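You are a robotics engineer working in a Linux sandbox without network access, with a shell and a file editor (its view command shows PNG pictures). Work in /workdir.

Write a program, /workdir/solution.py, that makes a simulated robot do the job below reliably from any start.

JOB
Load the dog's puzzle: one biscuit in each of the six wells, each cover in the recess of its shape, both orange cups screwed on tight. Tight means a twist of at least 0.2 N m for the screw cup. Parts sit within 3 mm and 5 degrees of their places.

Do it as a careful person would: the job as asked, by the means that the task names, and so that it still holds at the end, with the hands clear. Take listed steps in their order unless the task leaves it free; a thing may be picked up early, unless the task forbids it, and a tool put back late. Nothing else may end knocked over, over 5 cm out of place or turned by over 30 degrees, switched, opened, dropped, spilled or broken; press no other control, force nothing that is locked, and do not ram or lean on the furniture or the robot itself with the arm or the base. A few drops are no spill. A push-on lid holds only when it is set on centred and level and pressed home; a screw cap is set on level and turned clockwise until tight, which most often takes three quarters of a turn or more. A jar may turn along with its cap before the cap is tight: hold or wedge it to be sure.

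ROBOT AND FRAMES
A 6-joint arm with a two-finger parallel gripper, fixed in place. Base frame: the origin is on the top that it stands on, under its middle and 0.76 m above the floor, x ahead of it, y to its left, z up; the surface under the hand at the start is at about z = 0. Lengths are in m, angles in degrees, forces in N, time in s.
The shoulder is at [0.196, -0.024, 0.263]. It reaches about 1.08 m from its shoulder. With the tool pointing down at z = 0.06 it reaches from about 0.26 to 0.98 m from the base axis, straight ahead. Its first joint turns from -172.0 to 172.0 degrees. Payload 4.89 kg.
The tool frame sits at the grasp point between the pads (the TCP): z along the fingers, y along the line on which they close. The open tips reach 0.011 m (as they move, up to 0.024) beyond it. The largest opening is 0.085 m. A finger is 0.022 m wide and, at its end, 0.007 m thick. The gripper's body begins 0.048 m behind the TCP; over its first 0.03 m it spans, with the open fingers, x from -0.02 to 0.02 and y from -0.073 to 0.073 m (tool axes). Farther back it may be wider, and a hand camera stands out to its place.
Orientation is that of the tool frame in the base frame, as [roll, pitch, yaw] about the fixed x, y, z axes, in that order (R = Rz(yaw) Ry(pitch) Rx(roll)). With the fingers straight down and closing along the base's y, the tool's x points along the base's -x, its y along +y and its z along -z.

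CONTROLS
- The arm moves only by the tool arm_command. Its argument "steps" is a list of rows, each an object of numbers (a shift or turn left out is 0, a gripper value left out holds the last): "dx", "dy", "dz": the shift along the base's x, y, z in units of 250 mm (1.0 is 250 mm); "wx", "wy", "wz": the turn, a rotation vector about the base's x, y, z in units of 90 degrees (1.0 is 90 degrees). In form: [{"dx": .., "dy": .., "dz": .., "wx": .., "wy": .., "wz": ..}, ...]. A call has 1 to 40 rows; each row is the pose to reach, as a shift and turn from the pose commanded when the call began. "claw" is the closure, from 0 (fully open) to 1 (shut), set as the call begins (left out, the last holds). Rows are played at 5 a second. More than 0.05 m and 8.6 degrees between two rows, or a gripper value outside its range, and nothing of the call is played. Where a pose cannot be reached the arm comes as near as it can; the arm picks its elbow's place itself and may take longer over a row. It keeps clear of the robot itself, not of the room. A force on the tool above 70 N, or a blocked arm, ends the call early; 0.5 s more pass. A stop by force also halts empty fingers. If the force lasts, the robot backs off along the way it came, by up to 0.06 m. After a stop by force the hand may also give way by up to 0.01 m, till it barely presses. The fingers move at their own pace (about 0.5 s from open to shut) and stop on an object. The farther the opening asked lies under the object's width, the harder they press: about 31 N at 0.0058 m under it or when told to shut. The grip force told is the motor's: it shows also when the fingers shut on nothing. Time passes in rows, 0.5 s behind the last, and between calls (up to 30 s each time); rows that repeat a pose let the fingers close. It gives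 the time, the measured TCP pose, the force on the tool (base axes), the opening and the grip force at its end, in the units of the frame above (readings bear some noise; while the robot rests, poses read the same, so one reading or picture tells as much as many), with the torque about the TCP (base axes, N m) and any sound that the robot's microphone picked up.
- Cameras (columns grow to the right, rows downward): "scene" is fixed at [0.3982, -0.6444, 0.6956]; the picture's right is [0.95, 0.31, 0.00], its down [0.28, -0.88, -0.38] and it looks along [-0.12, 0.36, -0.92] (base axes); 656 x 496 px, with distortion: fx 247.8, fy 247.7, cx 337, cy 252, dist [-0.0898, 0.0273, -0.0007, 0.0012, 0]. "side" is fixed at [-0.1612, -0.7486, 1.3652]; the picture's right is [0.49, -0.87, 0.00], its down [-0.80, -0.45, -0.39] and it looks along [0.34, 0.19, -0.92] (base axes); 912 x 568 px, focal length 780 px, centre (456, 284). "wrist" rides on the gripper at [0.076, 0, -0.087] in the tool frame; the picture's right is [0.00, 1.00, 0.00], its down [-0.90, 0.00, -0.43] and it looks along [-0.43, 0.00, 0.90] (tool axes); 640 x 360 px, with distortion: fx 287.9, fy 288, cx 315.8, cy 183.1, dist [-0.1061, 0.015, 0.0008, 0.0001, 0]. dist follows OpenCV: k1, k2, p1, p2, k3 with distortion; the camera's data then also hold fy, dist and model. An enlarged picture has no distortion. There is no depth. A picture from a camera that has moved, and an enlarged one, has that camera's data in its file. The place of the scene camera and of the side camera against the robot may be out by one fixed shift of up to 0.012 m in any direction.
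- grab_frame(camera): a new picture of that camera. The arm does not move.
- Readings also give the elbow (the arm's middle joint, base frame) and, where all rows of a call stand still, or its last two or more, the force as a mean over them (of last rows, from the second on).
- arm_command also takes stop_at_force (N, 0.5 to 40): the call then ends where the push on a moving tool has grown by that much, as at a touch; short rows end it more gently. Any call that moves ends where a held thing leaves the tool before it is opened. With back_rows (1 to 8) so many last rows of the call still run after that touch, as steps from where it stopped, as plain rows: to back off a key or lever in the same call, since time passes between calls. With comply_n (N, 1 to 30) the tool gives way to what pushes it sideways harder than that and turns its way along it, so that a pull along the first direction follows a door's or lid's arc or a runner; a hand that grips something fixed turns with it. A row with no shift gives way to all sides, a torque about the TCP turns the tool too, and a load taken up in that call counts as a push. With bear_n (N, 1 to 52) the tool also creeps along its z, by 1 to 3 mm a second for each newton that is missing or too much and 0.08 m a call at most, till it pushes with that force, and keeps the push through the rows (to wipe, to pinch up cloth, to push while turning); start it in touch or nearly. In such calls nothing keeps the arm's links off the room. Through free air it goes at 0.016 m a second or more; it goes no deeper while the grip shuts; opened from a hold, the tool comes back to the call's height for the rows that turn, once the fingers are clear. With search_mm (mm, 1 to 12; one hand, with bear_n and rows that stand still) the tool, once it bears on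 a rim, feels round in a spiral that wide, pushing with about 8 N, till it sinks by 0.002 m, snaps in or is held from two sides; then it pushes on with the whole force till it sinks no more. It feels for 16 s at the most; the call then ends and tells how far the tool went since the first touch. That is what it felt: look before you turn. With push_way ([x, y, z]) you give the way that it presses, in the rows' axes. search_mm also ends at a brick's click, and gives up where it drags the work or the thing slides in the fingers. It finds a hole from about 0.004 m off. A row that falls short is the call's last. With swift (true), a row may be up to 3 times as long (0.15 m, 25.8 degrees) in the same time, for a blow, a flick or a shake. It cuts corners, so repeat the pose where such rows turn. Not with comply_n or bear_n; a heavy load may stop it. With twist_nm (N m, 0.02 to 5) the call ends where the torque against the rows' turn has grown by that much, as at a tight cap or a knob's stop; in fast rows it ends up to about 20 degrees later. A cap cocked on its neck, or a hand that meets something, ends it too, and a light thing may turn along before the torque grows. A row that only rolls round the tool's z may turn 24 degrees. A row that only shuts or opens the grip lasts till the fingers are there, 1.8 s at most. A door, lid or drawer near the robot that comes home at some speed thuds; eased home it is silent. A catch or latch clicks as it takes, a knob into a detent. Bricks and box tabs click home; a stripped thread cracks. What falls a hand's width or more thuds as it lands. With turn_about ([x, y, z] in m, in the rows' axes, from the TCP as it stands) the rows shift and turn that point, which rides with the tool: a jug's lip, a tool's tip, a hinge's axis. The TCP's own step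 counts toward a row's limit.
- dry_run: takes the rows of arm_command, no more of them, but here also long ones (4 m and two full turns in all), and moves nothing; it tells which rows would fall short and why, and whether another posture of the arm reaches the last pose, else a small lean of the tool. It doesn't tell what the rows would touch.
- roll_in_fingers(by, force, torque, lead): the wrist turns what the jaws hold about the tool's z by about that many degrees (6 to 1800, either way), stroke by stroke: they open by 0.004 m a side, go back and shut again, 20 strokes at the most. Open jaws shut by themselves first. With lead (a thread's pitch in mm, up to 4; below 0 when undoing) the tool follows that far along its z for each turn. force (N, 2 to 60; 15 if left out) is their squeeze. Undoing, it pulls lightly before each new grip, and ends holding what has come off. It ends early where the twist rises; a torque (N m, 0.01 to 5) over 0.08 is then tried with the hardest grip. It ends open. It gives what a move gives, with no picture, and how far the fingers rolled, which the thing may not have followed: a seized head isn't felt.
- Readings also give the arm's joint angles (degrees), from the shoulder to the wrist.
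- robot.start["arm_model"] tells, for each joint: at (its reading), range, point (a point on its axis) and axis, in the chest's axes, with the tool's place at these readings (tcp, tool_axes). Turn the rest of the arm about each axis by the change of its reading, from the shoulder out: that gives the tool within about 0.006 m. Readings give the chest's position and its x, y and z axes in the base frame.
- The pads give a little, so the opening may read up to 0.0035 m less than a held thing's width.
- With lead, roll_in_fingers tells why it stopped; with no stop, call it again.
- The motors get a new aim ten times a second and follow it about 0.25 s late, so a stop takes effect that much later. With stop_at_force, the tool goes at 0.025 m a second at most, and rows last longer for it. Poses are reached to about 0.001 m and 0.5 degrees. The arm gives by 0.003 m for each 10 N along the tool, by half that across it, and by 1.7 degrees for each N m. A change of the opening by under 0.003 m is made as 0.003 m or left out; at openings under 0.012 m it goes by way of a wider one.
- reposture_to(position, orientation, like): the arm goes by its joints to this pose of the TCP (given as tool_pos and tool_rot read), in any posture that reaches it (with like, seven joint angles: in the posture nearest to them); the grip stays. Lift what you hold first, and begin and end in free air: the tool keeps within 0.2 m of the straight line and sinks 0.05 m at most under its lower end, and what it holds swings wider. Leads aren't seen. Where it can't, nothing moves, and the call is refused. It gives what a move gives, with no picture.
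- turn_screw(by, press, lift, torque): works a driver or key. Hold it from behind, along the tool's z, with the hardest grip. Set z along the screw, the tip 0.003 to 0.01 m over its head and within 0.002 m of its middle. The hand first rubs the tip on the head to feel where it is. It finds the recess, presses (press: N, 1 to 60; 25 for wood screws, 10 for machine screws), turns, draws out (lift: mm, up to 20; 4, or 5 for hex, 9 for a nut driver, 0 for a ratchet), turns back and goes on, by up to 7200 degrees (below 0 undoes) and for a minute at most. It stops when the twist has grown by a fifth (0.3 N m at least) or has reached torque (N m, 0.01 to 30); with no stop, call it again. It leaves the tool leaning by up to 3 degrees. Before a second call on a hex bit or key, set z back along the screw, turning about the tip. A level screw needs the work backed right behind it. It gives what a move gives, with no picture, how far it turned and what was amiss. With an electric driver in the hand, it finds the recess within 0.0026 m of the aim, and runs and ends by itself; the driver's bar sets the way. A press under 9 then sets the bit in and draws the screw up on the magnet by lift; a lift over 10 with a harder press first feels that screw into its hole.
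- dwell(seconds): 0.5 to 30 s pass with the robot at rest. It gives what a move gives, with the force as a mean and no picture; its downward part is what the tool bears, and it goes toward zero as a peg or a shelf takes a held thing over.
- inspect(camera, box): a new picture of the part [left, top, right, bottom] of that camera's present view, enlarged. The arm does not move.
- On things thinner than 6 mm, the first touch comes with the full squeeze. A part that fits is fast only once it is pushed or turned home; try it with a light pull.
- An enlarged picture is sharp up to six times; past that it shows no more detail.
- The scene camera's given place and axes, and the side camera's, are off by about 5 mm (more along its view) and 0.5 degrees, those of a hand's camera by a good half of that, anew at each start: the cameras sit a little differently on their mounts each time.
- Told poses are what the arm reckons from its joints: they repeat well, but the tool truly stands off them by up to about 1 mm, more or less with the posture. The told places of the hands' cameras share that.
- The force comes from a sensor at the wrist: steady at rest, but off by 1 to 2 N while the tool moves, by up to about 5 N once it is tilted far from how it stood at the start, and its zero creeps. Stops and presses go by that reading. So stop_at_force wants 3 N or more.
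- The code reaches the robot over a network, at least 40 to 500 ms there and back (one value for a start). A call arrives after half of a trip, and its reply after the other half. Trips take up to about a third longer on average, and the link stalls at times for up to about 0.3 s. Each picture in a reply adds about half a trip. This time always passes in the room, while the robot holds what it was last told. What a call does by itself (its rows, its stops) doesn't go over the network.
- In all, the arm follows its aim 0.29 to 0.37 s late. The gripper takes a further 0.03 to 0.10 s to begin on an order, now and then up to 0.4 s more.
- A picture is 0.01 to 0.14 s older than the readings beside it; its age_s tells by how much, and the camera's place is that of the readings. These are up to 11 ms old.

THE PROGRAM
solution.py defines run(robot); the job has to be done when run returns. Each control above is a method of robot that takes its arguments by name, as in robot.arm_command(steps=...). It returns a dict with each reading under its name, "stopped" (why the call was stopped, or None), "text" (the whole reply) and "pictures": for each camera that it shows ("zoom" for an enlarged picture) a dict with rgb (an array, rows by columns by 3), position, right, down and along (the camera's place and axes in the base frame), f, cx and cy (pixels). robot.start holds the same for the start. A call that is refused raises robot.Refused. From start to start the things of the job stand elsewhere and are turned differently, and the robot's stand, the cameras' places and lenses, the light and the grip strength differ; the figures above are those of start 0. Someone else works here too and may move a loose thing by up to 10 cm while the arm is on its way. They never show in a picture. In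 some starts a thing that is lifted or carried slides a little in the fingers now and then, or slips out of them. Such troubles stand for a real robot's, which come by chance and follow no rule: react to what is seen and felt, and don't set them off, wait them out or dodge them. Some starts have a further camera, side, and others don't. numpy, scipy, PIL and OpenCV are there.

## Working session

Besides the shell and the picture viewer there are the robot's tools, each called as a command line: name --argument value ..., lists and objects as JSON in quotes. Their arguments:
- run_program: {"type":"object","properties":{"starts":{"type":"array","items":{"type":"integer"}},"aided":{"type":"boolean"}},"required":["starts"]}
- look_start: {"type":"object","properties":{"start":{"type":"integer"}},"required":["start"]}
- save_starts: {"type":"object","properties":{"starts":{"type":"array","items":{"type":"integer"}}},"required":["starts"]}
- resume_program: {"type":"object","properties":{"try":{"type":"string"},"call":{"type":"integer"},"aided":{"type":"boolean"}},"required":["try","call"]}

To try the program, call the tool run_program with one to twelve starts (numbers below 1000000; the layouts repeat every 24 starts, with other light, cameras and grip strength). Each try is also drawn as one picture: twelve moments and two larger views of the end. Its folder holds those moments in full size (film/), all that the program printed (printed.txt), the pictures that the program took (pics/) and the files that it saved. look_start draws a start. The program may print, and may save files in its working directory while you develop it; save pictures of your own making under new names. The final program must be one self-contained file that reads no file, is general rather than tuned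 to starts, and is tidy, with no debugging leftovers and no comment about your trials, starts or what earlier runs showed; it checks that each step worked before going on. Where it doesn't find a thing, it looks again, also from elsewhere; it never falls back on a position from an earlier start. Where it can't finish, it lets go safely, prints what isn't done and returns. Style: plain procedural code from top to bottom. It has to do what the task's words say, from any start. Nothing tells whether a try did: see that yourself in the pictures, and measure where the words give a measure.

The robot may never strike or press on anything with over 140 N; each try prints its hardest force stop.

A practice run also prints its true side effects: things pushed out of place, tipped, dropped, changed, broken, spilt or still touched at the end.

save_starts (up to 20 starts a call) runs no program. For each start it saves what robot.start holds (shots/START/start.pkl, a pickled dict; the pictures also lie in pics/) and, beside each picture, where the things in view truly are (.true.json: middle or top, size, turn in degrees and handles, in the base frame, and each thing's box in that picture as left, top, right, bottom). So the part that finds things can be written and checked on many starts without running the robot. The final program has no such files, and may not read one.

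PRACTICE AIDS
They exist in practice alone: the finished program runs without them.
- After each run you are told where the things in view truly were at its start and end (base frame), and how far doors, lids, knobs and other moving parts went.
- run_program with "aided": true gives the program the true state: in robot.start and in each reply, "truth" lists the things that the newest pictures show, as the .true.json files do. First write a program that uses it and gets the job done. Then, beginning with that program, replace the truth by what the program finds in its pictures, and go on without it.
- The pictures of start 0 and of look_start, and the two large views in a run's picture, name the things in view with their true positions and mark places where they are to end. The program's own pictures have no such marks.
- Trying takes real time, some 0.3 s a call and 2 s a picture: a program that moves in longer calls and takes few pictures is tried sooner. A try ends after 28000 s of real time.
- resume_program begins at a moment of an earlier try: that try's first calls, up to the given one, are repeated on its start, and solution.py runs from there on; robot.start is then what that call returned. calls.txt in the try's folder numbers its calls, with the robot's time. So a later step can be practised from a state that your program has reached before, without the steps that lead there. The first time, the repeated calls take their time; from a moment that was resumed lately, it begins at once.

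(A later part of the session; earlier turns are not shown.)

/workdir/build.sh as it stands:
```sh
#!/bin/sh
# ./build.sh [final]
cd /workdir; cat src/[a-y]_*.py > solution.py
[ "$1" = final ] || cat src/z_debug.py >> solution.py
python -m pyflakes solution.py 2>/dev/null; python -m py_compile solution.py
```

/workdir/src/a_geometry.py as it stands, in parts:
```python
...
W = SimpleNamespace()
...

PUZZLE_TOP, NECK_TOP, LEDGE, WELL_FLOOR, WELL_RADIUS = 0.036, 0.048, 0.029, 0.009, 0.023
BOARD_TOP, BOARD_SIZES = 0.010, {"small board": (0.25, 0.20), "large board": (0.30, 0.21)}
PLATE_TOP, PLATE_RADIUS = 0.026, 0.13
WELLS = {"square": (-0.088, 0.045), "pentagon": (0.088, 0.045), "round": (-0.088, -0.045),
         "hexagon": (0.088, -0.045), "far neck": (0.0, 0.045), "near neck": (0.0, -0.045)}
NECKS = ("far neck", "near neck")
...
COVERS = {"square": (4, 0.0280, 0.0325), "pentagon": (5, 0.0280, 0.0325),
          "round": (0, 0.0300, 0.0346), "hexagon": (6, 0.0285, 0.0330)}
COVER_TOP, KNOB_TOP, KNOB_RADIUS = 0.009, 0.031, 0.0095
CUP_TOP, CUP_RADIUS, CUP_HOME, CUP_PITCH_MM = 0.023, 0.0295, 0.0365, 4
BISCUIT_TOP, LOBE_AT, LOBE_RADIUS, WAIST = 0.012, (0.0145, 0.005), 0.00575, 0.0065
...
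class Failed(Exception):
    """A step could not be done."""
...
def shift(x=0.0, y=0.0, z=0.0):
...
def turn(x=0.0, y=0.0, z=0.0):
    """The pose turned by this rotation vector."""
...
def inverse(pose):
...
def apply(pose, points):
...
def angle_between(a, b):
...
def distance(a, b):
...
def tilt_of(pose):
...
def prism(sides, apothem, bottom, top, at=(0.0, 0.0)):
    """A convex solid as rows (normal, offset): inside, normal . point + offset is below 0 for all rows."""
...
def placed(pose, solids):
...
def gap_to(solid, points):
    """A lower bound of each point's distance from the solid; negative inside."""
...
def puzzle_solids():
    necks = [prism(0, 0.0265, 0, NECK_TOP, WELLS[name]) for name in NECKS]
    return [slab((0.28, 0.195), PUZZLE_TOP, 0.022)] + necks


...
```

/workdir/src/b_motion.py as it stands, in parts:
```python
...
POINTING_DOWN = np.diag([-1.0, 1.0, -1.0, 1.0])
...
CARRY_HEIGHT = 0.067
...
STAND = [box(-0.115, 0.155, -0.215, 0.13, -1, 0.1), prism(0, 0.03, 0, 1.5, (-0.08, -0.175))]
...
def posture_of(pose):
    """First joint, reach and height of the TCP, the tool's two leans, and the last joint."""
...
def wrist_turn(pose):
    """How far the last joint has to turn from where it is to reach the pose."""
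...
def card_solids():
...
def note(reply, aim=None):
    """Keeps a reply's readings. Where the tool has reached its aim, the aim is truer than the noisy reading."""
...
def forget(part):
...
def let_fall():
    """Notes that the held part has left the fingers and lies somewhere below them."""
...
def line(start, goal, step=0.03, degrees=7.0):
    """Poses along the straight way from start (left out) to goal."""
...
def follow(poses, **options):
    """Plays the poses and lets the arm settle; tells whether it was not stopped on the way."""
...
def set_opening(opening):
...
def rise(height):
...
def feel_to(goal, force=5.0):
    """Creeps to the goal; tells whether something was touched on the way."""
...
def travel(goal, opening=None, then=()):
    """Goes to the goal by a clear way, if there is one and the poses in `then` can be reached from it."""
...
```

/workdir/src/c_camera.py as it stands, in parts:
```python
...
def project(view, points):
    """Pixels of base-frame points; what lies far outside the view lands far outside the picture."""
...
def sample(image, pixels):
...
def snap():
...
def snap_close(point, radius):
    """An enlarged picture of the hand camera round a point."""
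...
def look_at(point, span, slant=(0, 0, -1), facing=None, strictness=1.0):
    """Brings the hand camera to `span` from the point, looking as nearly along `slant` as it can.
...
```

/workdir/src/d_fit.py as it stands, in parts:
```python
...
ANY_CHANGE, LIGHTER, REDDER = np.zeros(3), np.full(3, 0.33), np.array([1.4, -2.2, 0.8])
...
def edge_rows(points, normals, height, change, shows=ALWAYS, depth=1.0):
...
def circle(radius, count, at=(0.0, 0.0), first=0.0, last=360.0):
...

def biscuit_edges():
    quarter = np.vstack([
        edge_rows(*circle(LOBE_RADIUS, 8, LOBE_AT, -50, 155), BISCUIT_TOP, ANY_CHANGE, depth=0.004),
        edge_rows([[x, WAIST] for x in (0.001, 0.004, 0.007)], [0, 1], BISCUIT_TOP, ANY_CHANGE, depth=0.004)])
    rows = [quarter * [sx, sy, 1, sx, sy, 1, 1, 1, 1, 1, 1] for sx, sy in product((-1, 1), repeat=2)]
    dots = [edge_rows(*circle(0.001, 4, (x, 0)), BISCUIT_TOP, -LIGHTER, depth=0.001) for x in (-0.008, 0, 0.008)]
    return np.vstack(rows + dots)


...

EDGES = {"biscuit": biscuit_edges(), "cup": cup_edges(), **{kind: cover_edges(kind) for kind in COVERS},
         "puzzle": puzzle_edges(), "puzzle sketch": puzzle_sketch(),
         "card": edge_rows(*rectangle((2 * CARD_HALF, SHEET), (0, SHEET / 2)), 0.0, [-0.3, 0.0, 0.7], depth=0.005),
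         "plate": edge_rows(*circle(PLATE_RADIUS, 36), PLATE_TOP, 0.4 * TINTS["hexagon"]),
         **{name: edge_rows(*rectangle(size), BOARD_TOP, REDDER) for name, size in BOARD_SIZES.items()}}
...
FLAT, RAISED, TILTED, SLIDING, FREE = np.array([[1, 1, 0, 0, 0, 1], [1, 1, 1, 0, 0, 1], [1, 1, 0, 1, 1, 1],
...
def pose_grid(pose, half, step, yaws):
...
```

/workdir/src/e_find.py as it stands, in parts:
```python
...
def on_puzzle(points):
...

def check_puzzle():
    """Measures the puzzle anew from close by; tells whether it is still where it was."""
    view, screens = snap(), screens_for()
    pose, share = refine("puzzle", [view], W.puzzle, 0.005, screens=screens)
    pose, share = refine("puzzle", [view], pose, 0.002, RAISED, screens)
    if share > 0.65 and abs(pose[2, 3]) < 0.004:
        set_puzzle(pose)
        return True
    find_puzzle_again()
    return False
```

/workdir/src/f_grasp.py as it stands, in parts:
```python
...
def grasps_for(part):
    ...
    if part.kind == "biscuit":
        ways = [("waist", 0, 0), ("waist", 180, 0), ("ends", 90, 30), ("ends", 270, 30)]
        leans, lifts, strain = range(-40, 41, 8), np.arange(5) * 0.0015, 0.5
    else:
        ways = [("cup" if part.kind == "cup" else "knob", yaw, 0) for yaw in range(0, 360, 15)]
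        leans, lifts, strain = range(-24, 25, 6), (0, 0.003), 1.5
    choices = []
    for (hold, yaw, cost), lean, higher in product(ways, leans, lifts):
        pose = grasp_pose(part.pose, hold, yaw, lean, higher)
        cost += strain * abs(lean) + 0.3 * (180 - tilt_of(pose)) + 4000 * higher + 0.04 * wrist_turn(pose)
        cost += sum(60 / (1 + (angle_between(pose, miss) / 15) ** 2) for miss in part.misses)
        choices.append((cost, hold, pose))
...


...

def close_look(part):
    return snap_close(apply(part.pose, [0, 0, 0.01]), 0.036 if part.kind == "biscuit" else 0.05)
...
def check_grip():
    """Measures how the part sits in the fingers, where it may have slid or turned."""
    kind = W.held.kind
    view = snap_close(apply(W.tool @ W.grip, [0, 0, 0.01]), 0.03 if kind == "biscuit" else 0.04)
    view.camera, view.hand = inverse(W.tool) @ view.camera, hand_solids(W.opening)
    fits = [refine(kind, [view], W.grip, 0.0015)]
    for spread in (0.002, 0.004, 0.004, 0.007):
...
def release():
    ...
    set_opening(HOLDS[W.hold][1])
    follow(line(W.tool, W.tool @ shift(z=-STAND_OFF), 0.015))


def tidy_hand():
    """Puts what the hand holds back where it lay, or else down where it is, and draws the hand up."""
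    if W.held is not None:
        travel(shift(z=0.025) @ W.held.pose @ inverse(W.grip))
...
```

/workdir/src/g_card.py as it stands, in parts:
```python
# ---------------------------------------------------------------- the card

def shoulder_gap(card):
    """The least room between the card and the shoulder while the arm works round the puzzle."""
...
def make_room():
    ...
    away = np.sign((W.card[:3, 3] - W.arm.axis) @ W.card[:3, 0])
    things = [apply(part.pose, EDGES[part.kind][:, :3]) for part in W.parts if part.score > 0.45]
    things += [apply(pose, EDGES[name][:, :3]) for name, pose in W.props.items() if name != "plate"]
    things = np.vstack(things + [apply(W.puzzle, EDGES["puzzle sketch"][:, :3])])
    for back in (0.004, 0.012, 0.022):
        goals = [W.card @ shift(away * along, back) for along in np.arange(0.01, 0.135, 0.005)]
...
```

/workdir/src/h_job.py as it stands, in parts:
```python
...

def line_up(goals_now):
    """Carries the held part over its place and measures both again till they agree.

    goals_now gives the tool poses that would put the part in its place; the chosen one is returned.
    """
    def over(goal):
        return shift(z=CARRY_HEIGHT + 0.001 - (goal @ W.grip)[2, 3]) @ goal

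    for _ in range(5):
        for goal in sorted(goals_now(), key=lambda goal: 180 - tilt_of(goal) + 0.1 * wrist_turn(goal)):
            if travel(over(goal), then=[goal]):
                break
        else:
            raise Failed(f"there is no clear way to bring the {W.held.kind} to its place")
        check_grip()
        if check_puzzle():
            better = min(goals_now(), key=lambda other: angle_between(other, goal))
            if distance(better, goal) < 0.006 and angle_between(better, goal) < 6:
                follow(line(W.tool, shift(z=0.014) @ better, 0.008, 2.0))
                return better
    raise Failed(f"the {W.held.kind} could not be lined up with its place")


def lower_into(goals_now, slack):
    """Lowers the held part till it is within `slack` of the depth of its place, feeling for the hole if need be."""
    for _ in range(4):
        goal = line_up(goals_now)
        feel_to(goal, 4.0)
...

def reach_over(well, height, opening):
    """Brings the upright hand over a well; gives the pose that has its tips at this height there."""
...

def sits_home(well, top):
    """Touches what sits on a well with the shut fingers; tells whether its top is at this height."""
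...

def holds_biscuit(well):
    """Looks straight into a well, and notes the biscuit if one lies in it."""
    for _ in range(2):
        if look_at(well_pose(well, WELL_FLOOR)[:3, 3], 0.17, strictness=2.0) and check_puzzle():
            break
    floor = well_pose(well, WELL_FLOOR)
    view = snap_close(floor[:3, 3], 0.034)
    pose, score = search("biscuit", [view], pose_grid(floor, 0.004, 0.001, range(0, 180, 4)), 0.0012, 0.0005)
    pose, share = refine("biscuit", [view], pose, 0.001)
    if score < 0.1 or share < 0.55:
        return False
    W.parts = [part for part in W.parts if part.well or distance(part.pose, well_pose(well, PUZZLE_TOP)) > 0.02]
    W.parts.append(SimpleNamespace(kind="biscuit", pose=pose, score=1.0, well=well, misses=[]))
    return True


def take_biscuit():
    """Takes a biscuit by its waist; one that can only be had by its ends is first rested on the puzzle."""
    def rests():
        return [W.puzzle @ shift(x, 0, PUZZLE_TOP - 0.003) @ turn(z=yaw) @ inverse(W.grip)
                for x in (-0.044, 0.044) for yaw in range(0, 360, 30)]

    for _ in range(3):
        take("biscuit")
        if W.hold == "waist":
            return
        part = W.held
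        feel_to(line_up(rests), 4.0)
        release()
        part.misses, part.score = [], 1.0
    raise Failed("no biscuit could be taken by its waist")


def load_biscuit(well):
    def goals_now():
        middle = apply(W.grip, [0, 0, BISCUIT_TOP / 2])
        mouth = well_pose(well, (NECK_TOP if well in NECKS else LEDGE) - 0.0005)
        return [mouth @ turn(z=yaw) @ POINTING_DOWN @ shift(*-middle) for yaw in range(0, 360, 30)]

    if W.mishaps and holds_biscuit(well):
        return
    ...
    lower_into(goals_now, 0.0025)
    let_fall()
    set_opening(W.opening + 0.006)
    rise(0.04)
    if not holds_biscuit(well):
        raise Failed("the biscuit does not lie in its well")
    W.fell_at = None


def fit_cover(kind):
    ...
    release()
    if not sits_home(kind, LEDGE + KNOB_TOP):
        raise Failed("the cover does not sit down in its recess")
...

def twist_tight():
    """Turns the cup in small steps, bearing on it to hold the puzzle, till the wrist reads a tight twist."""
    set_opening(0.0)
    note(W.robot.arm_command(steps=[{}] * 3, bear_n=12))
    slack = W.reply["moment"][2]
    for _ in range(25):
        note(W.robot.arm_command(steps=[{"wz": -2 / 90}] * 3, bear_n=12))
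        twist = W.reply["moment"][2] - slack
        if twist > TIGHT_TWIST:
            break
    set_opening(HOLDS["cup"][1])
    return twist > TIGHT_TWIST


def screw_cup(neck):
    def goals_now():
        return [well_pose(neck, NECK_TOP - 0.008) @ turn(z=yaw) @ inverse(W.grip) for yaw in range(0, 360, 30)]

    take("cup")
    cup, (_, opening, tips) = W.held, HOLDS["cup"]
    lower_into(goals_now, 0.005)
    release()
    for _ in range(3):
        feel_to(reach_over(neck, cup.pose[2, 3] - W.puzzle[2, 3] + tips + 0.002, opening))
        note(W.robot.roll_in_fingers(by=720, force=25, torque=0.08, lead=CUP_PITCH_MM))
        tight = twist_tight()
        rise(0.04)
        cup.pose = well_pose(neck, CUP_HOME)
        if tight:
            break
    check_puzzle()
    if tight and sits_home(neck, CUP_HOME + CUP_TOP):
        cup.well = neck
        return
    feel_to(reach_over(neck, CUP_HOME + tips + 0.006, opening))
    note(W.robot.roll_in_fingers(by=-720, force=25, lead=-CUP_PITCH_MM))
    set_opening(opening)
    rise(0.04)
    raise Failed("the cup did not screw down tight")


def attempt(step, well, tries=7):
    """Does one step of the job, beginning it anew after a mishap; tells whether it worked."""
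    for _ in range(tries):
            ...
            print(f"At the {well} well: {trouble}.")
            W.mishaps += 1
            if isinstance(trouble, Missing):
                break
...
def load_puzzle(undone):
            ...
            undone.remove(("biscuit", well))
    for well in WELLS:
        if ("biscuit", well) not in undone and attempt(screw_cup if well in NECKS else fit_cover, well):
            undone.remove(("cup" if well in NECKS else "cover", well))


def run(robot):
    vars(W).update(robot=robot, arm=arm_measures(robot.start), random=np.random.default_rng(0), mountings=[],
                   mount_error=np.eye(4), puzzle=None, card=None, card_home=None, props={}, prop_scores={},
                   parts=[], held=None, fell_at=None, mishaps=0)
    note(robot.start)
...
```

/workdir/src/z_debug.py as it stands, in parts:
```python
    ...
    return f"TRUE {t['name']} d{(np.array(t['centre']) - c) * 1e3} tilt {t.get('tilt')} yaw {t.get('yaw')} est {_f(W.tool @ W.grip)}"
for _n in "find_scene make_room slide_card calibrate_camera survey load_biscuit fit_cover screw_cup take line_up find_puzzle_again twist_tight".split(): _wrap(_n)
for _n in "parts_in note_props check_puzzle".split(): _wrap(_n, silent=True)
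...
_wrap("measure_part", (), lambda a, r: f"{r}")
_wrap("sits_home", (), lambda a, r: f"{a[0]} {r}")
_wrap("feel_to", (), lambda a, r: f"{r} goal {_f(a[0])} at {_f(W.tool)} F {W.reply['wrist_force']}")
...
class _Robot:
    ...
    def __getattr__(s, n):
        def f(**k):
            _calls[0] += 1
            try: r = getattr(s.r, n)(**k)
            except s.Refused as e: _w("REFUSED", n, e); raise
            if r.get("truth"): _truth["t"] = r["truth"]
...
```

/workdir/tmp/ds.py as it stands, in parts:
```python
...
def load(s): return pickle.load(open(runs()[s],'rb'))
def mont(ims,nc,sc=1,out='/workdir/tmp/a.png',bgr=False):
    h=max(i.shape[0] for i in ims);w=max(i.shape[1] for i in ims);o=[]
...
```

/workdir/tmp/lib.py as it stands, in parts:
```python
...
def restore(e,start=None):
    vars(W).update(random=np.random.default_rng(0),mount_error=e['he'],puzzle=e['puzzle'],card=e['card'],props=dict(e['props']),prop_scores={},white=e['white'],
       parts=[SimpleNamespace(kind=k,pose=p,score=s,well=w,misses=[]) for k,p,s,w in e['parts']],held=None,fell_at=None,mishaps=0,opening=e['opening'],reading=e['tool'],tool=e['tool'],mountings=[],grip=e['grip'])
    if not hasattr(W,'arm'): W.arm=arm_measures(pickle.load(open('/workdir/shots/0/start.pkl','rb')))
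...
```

```bash
cd /workdir; cat > tmp/ed.py <<'E'
def sub(f,a,b):
    f='/workdir/src/'+[x for x in __import__('os').listdir('/workdir/src') if x.startswith(f+'_')][0]
    s=open(f).read(); assert s.count(a)==1,(f,s.count(a),a); open(f,'w').write(s.replace(a,b))
def subfn(f,name,new):
    import re
    f='/workdir/src/'+[x for x in __import__('os').listdir('/workdir/src') if x.startswith(f+'_')][0]
    s=open(f).read(); i=s.index(f'def {name}('); m=re.search(r'\n\n\n(?=\S)|\n*\Z',s[i:]); 
    open(f,'w').write(s[:i]+new.strip('\n')+s[i+m.start():] if new else s[:i]+s[i+m.end():])
E
python - <<'E'
import sys;sys.path.insert(0,'/workdir/tmp')
from ed import *
sub('b','''        kind = W.held.kind
        let_fall()
        raise Failed(f"the {kind} slipped out of the fingers")
''','''        kind, W.dropped = W.held.kind, True
        let_fall()
        raise Failed(f"the {kind} slipped out of the fingers")
    if any(words in (reply["stopped"] or "") for words in ("passed its limit", "blocked")):
        raise Failed("the hand met something hard")
''')
subfn('e','check_puzzle','''
def check_puzzle():
    """Measures the puzzle anew from close by; tells whether the picture shows it about where it was."""
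    view, screens = snap(), screens_for()
    pose, share = refine("puzzle", [view], W.puzzle, 0.005, screens=screens)
    pose, share = refine("puzzle", [view], pose, 0.002, RAISED, screens)
    seen = share > 0.65 and abs(pose[2, 3]) < 0.004
    if seen:
        set_puzzle(pose)
    return seen


def look_into(well):
    """Brings the hand camera straight over a well, following the puzzle if that has moved."""
    for _ in range(3):
        before = W.puzzle
        if look_at(well_pose(well, WELL_FLOOR)[:3, 3], 0.17, strictness=2.0) and check_puzzle():
            if distance(before, W.puzzle) < 0.004:
                return
        else:
            find_puzzle_again()
    raise Failed("the well could not be looked into")
''')
sub('f','''        ways = [("waist", 0, 0), ("waist", 180, 0), ("ends", 90, 30), ("ends", 270, 30)]
        leans, lifts, strain = range(-40, 41, 8), np.arange(5) * 0.0015, 0.5
    else:
        ways = [("cup" if part.kind == "cup" else "knob", yaw, 0) for yaw in range(0, 360, 15)]
        leans, lifts, strain = range(-24, 25, 6), (0, 0.003), 1.5
    choices = []
    for (hold, yaw, cost), lean, higher in product(ways, leans, lifts):
        pose = grasp_pose(part.pose, hold, yaw, lean, higher)
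        cost += strain * abs(lean) + 0.3 * (180 - tilt_of(pose)) + 4000 * higher + 0.04 * wrist_turn(pose)
''','''        ways = [("waist", yaw, lean, 0.5 * abs(lean) + 15 * (abs(lean) > 10))
                for yaw in (0, 180) for lean in range(-48, 49, 8)]
        ways += [("ends", yaw, lean, 30 + 0.3 * abs(lean)) for yaw in (90, 270) for lean in range(-80, 81, 8)]
        lifts = np.arange(5) * 0.0015
    else:
        ways = [("cup" if part.kind == "cup" else "knob", yaw, lean, 1.5 * abs(lean))
                for yaw in range(0, 360, 15) for lean in range(-30, 31, 6)]
        lifts = (0, 0.003)
    choices = []
    for (hold, yaw, lean, cost), higher in product(ways, lifts):
        pose = grasp_pose(part.pose, hold, yaw, lean, higher)
        cost += 0.3 * (180 - tilt_of(pose)) + 4000 * higher + 0.04 * wrist_turn(pose)
''')
subfn('f','take','''
def squeeze(width):
    """Shuts the fingers firmly on something of about this width or a little less; tells whether they hold it."""
    for asked in (width - SQUEEZE, width - 2 * SQUEEZE):
        set_opening(asked)
        if W.opening > asked + 0.0028:
            W.empty_opening = asked + 0.0012
            return W.opening < width + 0.0035
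    return False


def take(kind):
    """Takes a loose part of this kind and lifts it."""
    part, view = locate(kind)
    approach(part)
    if not measure_part(part, [view, close_look(part)]):
        raise Failed(f"the {kind} is no longer where it was")
    hold, pose = approach(part)
    width, opening, _ = HOLDS[hold]
    part.misses.append(pose)
    if feel_to(pose):
        if distance(W.tool, pose) > 0.003:
            draw_back()
            raise Failed(f"the fingers met something beside the {kind}")
        rise(0.001)
    if not squeeze(width):
        set_opening(opening)
        draw_back()
        raise Failed(f"the fingers missed the {kind}")
    W.held, W.hold, W.grip = part, hold, inverse(W.tool) @ part.pose
    rise(0.03)
''')
sub('f','''    follow(line(W.tool, W.tool @ shift(z=-STAND_OFF), 0.015))


def tidy''','''    draw_back()


def tidy''')
sub('f','''def close_look(part):''','''def draw_back():
    follow(line(W.tool, W.tool @ shift(z=-STAND_OFF), 0.015))


def close_look(part):''')
s=open('/workdir/src/h_job.py').read()
i=s.index('def reach_over(');j=s.index('def sits_home(')
open('/workdir/src/f_grasp.py','a').write(s[i:j]); open('/workdir/src/h_job.py','w').write(s[:i]+s[j:])
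sub('g','# ---------------------------------------------------------------- the card\n','''# ---------------------------------------------------------------- making room to work

# Nearer to the first joint than this, the arm is folded too tight to feel its way.
NEAREST = 0.32

''')
sub('g','''    things = [apply(part.pose, EDGES[part.kind][:, :3]) for part in W.parts if part.score > 0.45]
    things += [apply(pose, EDGES[name][:, :3]) for name, pose in W.props.items() if name != "plate"]
    things = np.vstack(things + [apply(W.puzzle, EDGES["puzzle sketch"][:, :3])])
''','''    things = np.vstack([outlines_on_table(), apply(W.puzzle, EDGES["puzzle sketch"][:, :3])])
''')
sub('g','''def shoulder_gap(card):''','''def outlines_on_table():
    """Points round the boards and the parts that lie on the table."""
    things = [(part.pose, part.kind) for part in loose() if part.score > 0.45 and not on_puzzle(part.pose[:3, 3])]
    things += [(pose, name) for name, pose in W.props.items() if name != "plate"]
    return np.vstack([apply(pose, EDGES[name][:, :3]) for pose, name in things] + [W.arm.axis])


def shoulder_gap(card):''')
open('/workdir/src/g_card.py','a').write('''def range_of(well, puzzle):
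    return np.linalg.norm((apply(puzzle, [*WELLS[well], 0]) - W.arm.axis)[:2])


def puzzle_can_slide(goal):
    """Whether the puzzle's way to the goal is clear, with room left for the hand beside the card."""
    things, rim = outlines_on_table(), EDGES["puzzle sketch"][:, :3] * [1, 1, 0]
    least = min(0.008, gap_to(placed(W.puzzle, puzzle_solids())[0], things).min() - 0.001)
    return all(gap_to(placed(pose, puzzle_solids())[0], things).min() > least
               and all(gap_to(solid, apply(pose, rim)).min() > 0.02 for solid in STAND + card_solids())
               for pose in line(W.puzzle, goal, 0.02))


def slide_puzzle(goal):
    """Slides the puzzle to the goal by the neck that is farther from the robot."""
    neck = max(NECKS, key=lambda neck: range_of(neck, W.puzzle))
    look_into(neck)
    if not feel_to(reach_over(neck, PUZZLE_TOP + 0.003, 0.07)) and squeeze(2 * NECK_RADIUS):
        grip = inverse(W.tool) @ W.puzzle
        feel_to(shift(z=W.puzzle[2, 3] - goal[2, 3]) @ goal @ inverse(grip), 25.0)
        set_puzzle(W.tool @ grip)
    set_opening(0.07)
    draw_back()
    look_into(neck)


def bring_in_reach(well):
    """If this well is too near the robot, slides the puzzle out as little as will do for all wells."""
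    if range_of(well, W.puzzle) > NEAREST - 0.005:
        return
    goals = sorted(pose_grid(W.puzzle, 0.13, 0.01, range(-20, 21, 5)),
                   key=lambda goal: distance(goal, W.puzzle) + 0.001 * angle_between(goal, W.puzzle))
    for goal in goals:
        if min(range_of(name, goal) for name in WELLS) > NEAREST and puzzle_can_slide(goal):
            if W.puzzle_home is None:
                W.puzzle_home = W.puzzle
            slide_puzzle(goal)
            return


def put_puzzle_back():
    home, W.puzzle_home = W.puzzle_home, None
    if home is not None and puzzle_can_slide(home):
        slide_puzzle(home)


''')
sub('a',"PUZZLE_TOP, NECK_TOP, LEDGE, WELL_FLOOR, WELL_RADIUS = 0.036, 0.048, 0.029, 0.009, 0.023\n","PUZZLE_TOP, NECK_TOP, LEDGE, WELL_FLOOR, WELL_RADIUS, NECK_RADIUS = 0.036, 0.048, 0.029, 0.009, 0.023, 0.0265\n")
sub('a',"prism(0, 0.0265, 0, NECK_TOP","prism(0, NECK_RADIUS, 0, NECK_TOP")
subfn('h','line_up','''
def line_up(goals_now):
    """Carries the held part over its place and measures both again till they agree.

    goals_now gives the tool poses that would put the part in its place; the chosen one is returned.
    """
    def over(goal):
        return shift(z=CARRY_HEIGHT + 0.001 - (goal @ W.grip)[2, 3]) @ goal

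    just_found = False
    for _ in range(5):
        for goal in sorted(goals_now(), key=lambda goal: 180 - tilt_of(goal) + 0.1 * wrist_turn(goal)):
            if travel(over(goal), then=[goal]):
                break
        else:
            raise Failed(f"there is no clear way to bring the {W.held.kind} to its place")
        check_grip()
        if not check_puzzle() and not just_found:
            find_puzzle_again()
            just_found = True
            continue
        better = min(goals_now(), key=lambda other: angle_between(other, goal) + 200 * distance(other, goal))
        if distance(better, goal) < 0.006 and angle_between(better, goal) < 6:
            follow(line(W.tool, shift(z=0.014) @ better, 0.008, 2.0))
            return better
    raise Failed(f"the {W.held.kind} could not be lined up with its place")
''')
subfn('h','holds_biscuit','''
def holds_biscuit(well):
    """Looks straight into a well, and notes the biscuit if one lies in it.

    The floor of an empty well shows only soft shadows; a biscuit has small dark dots and sharp edges.
    """
    def near_well():
        return [part for part in loose("biscuit") if np.linalg.norm((part.pose - floor)[:2, 3]) < 0.03]

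    look_into(well)
    floor = well_pose(well, WELL_FLOOR)
    view = snap_close(floor[:3, 3], 0.034)
    x, y = np.meshgrid(*[np.linspace(-0.02, 0.02, 161)] * 2)
    grey = sample(view.image, project(view, apply(floor, np.dstack([x, y, np.full_like(x, BISCUIT_TOP)])))).mean(axis=2)
    dots = cv2.GaussianBlur(grey, (0, 0), 4) - cv2.GaussianBlur(grey, (0, 0), 2)
    if dots[np.hypot(x, y) < 0.013].max() < 0.088:
        return False
    pose, _ = search("sunk biscuit", [view], pose_grid(floor, 0.004, 0.001, range(0, 180, 4)), 0.0012, 0.0005)
    if refine("sunk biscuit", [view], pose, 0.001)[1] < 0.6:
        survey(floor[:3, 3], 0.2)
        if any(measure_part(part, [close_look(part)]) for part in near_well()):
            return False
    for part in near_well():
        forget(part)
    W.parts.append(SimpleNamespace(kind="biscuit", pose=pose, score=1.0, well=well, misses=[]))
    return True
''')
subfn('h','take_biscuit','''
def take_biscuit():
    """Takes a biscuit squarely by its waist; one that can't be had so is first rested on the puzzle."""
    def rests():
        middle = apply(W.grip, [0, 0, BISCUIT_TOP / 2])
        poses = [W.puzzle @ shift(x, 0, PUZZLE_TOP + 0.003) @ turn(z=yaw) @ turn(y=lean) @ POINTING_DOWN
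                 @ shift(*-middle) for x in (-0.044, 0.044) for yaw in range(0, 360, 30) for lean in range(-60, 61, 10)]
        return [pose for pose in poses if tilt_of(pose @ W.grip) < 18]

    for _ in range(3):
        take("biscuit")
        if W.hold == "waist" and tilt_of(W.grip) > 170:
            return
        part = W.held
        goal = line_up(rests)
        feel_to(shift(z=0.009) @ goal, 3.0)
        feel_to(shift(z=0.003) @ goal, 3.0)
        release()
        part.misses, part.score = [], 1.0
    raise Failed("no biscuit could be taken by its waist")
'''.replace('''        goal = line_up(rests)
        feel_to(shift(z=0.009) @ goal, 3.0)
        feel_to(shift(z=0.003) @ goal, 3.0)
''','''        feel_to(line_up(rests), 3.0)
''').replace("PUZZLE_TOP + 0.003","PUZZLE_TOP + 0.005"))
sub('h','''    if W.mishaps and holds_biscuit(well):''','''    if W.dropped and holds_biscuit(well):''')
sub('h','''    let_fall()
    set_opening(W.opening + 0.006)
    rise(0.04)
    if not holds_biscuit(well):
        raise Failed("the biscuit does not lie in its well")
    W.fell_at = None
''','''    dropped, W.dropped = W.dropped, True
    let_fall()
    set_opening(W.opening + 0.006)
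    draw_back()
    if not holds_biscuit(well):
        raise Failed("the biscuit does not lie in its well")
    W.dropped, W.fell_at = dropped, None
''')
subfn('h','twist_tight','''
def twist_tight():
    """Turns the cup in small steps, bearing on it to hold the puzzle, till the wrist reads a tight twist."""
    twist = 0.0
    set_opening(0.0)
    if abs(W.opening - 2 * CUP_RADIUS) < 0.004:
        note(W.robot.arm_command(steps=[{}] * 3, bear_n=10))
        slack = W.reply["moment"][2]
        for _ in range(16):
            note(W.robot.arm_command(steps=[{"wz": -3 / 90}] * 3, bear_n=10))
            twist = W.reply["moment"][2] - slack
            if twist > TIGHT_TWIST or W.reply["stopped"]:
                break
    set_opening(HOLDS["cup"][1])
    draw_back()
    return twist > TIGHT_TWIST


def roll_cup(neck, cup, degrees):
    """Rolls the cup on its neck till the twist rises or, turned the other way, till it comes off."""
    _, opening, tips = HOLDS["cup"]
    if feel_to(reach_over(neck, cup.pose[2, 3] - W.puzzle[2, 3] + tips + 0.002, opening)):
        draw_back()
        raise Failed("the fingers met something beside the cup")
    limit = {"torque": 0.08} if degrees > 0 else {}
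    note(W.robot.roll_in_fingers(by=degrees, force=25, lead=CUP_PITCH_MM * int(np.sign(degrees)), **limit))
''')
subfn('h','screw_cup','''
def screw_cup(neck):
    def goals_now():
        return [well_pose(neck, NECK_TOP - 0.008) @ turn(z=yaw) @ inverse(W.grip) for yaw in range(0, 360, 30)]

    cup = next((part for part in W.parts if part.kind == "cup" and part.well == neck), None)
    if cup is None:
        take("cup")
        cup = W.held
        lower_into(goals_now, 0.005)
        cup.well = neck
        release()
    else:
        look_into(neck)
    roll_cup(neck, cup, 720)
    cup.pose = well_pose(neck, CUP_HOME)
    tight = twist_tight()
    check_puzzle()
    top = top_over(neck, CUP_HOME + CUP_TOP)
    if tight and abs(top) < 0.0018:
        return
    cup.pose = well_pose(neck, CUP_HOME + top)
    if tight or top > 0.0065:
        roll_cup(neck, cup, -720)
        set_opening(HOLDS["cup"][1])
    if tight or not -0.004 < top < 0.0065:
        cup.well = None
    raise Failed("the cup is not screwed down tight")
''')
subfn('h','sits_home','''
def top_over(well, height):
    """Touches what sits on a well with the shut fingers; gives how far its top is over this height."""
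    pose = reach_over(well, height, 0.0)
    feel_to(shift(z=-0.006) @ pose, 3.0)
    top = W.tool[2, 3] - pose[2, 3]
    rise(0.025)
    return top
''')
sub('h','''    if not sits_home(kind, LEDGE + KNOB_TOP):''','''    if not -0.003 < top_over(kind, LEDGE + KNOB_TOP) < 0.0018:''')
sub('h','''            tidy_hand()
            step(well)''','''            tidy_hand()
            bring_in_reach(well)
            step(well)''')
sub('h',"            W.mishaps += 1\n","")
sub('h','''    for well in WELLS:
        if ("biscuit", well) not in undone and attempt(screw_cup if well in NECKS else fit_cover, well):
            undone.remove(("cup" if well in NECKS else "cover", well))
''','''    for well in COVERS:
        if ("biscuit", well) not in undone and attempt(fit_cover, well):
            undone.remove(("cover", well))
    inner, outer = sorted(NECKS, key=lambda neck: range_of(neck, W.puzzle))
    for well, step in ((inner, screw_cup), (outer, screw_last_cup)):
        if ("biscuit", well) not in undone and attempt(step, well):
            undone.remove(("cup", well))
''')
sub('h','''def attempt(step''','''def screw_last_cup(neck):
    """The puzzle is slid by this neck, so it goes back to its own place before the neck is capped."""
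    put_puzzle_back()
    screw_cup(neck)


def attempt(step''')
sub('h',"puzzle=None, card=None, card_home=None, props={}, prop_scores={},\n                   parts=[], held=None, fell_at=None, mishaps=0)","puzzle=None, puzzle_home=None, card=None, card_home=None, props={},\n                   prop_scores={}, parts=[], held=None, fell_at=None, dropped=False)")
sub('d','''def biscuit_edges():
    quarter = np.vstack([
        edge_rows(*circle(LOBE_RADIUS, 8, LOBE_AT, -50, 155), BISCUIT_TOP, ANY_CHANGE, depth=0.004),
        edge_rows([[x, WAIST] for x in (0.001, 0.004, 0.007)], [0, 1], BISCUIT_TOP, ANY_CHANGE, depth=0.004)])''','''def biscuit_edges(rim, dot):
    quarter = np.vstack([
        edge_rows(*circle(LOBE_RADIUS, 8, LOBE_AT, -50, 155), BISCUIT_TOP, rim, depth=0.004),
        edge_rows([[x, WAIST] for x in (0.001, 0.004, 0.007)], [0, 1], BISCUIT_TOP, rim, depth=0.004)])''')
sub('d',"(x, 0)), BISCUIT_TOP, -LIGHTER, depth=0.001)","(x, 0)), BISCUIT_TOP, dot, depth=0.001)")
sub('d','''EDGES = {"biscuit": biscuit_edges(), "cup"''','''EDGES = {"biscuit": biscuit_edges(ANY_CHANGE, -LIGHTER), "sunk biscuit": biscuit_edges(2.5 * LIGHTER, -2.5 * LIGHTER),
         "cup"''')
sub('z','_wrap("sits_home", (), lambda a, r: f"{a[0]} {r}")','_wrap("top_over", (), lambda a, r: f"{a[0]} {r*1e3:.1f}")')
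sub('z','find_puzzle_again twist_tight"','find_puzzle_again twist_tight slide_puzzle"')
sub('z','''            _calls[0] += 1
''','''            _calls[0] += 1
            if W.reply.get("t", 0) > 1500: raise RuntimeError("dev time cap")
''')
E
./build.sh; sed -i 's/mishaps=0/dropped=False,puzzle_home=None/' tmp/lib.py
cat > tmp/t9.py <<'E'
from lib import *
import lib
D=dump('014_start51')
e=next(e for e in D if 'take' in e['stack']);v=restore(e)
print(fp(W.puzzle),fp(W.card),{k:fp(p) for k,p in W.props.items()},[(p.kind,fp(p.pose)) for p in W.parts])
lib.slide_puzzle=lambda g:print('goal',fp(g),distance(g,W.puzzle),[range_of(w,g) for w in WELLS],gap_to(card_solids()[0],apply(g,EDGES["puzzle sketch"][:, :3] * [1, 1, 0])).min())
t=time.time();bring_in_reach('pentagon');print(time.time()-t)
D=dump('014_start48')
e=[e for e in D if 'take' in e['stack'] and 'zoom' in e['file'] and e['n']==226][0];v=restore(e)
p=SimpleNamespace(kind='biscuit',pose=shift(.234,-.088,0.002)@turn(z=88),score=.6,well=None,misses=[]);print(measure_part(p,[v]),fp(p.pose),p.pose[:3,2])
t=time.time()
for h,g in grasps_for(p)[:8]:print(h,fp(g),posture_of(g),180-tilt_of(inverse(g)@p.pose))
print(time.time()-t)
E
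cd tmp; python t9.py
```

```text
<368.9 74.6 0.0 y141.3 t0.0> <518.7 228.8 0.0 y-43.0 t0.0> {'large board': '<617.2 -124.1 0.0 y135.0 t0.0>', 'small board': '<186.1 306.9 0.0 y135.5 t0.0>'} [('biscuit', '<138.3 325.6 10.4 y159.9 t15.0>'), ('biscuit', '<52.7 311.3 10.0 y-6.6 t2.2>'), ('biscuit', '<175.0 376.3 10.0 y144.9 t0.0>'), ('biscuit', '<0.5 349.5 0.4 y94.1 t9.4>'), ('biscuit', '<90.5 409.7 0.4 y137.0 t17.9>'), ('biscuit', '<115.7 166.5 0.4 y123.2 t14.6>'), ('hexagon', '<725.9 -156.4 10.0 y75.6 t0.0>'), ('round', '<585.1 -127.8 10.0 y75.6 t4.5>'), ('cup', '<510.7 -87.9 10.0 y44.2 t3.4>'), ('square', '<476.8 -182.9 0.0 y130.0 t0.0>'), ('pentagon', '<630.4 0.0 10.0 y104.3 t0.0>'), ('cup', '<653.4 -86.8 10.2 y105.4 t4.8>')]
goal <428.9 124.6 0.0 y131.3 t0.0> 0.0781024967590664 [np.float64(0.3943084631603001), np.float64(0.3205259982743792), np.float64(0.46924409184253113), np.float64(0.4092038235147264), np.float64(0.3483734201181435), np.float64(0.4313639918376319)] 0.026600222498898596
0.2899158000946045
True <234.2 -88.9 6.3 y88.1 t36.8> [-0.6   0.02  0.8 ]
ends <229.5 -88.7 30.0 y178.0 t27.2> [-45.18   0.18   0.03  20.44 -18.35 -39.89] 63.999999999999986
ends <231.4 -88.8 28.5 y178.0 t35.2> [-41.02   0.19   0.03  28.63 -21.41 -33.53] 72.0
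ends <228.6 -88.7 31.2 y178.0 t27.2> [-45.31   0.18   0.03  20.4  -18.4  -40.02] 63.999999999999986
ends <229.5 -88.7 30.0 y-2.0 t27.2> [-45.18   0.18   0.03  20.44 -18.35 140.11] 63.999999999999986
ends <230.5 -88.7 29.7 y178.0 t35.2> [-41.13   0.19   0.03  28.59 -21.47 -33.64] 72.0
ends <231.4 -88.8 28.5 y-2.0 t35.2> [-41.02   0.19   0.03  28.63 -21.41 146.47] 72.0
ends <233.3 -88.8 26.6 y178.0 t43.2> [-37.87   0.19   0.03  37.19 -23.79 -27.79] 80.0
ends <227.7 -88.6 32.4 y178.0 t27.2> [-45.44   0.18   0.03  20.36 -18.44 -40.15] 63.999999999999986
0.12536096572875977
```

```bash
cd /workdir; wc -l src/*.py; ls runs | tail -8
```

```text
  170 src/a_geometry.py
  264 src/b_motion.py
   73 src/c_camera.py
  217 src/d_fit.py
  278 src/e_find.py
  160 src/f_grasp.py
  117 src/g_card.py
  248 src/h_job.py
   81 src/z_debug.py
 1608 total
011_start46
011_start47
012_start33
013_start33
014_start48
014_start49
014_start50
014_start51
```

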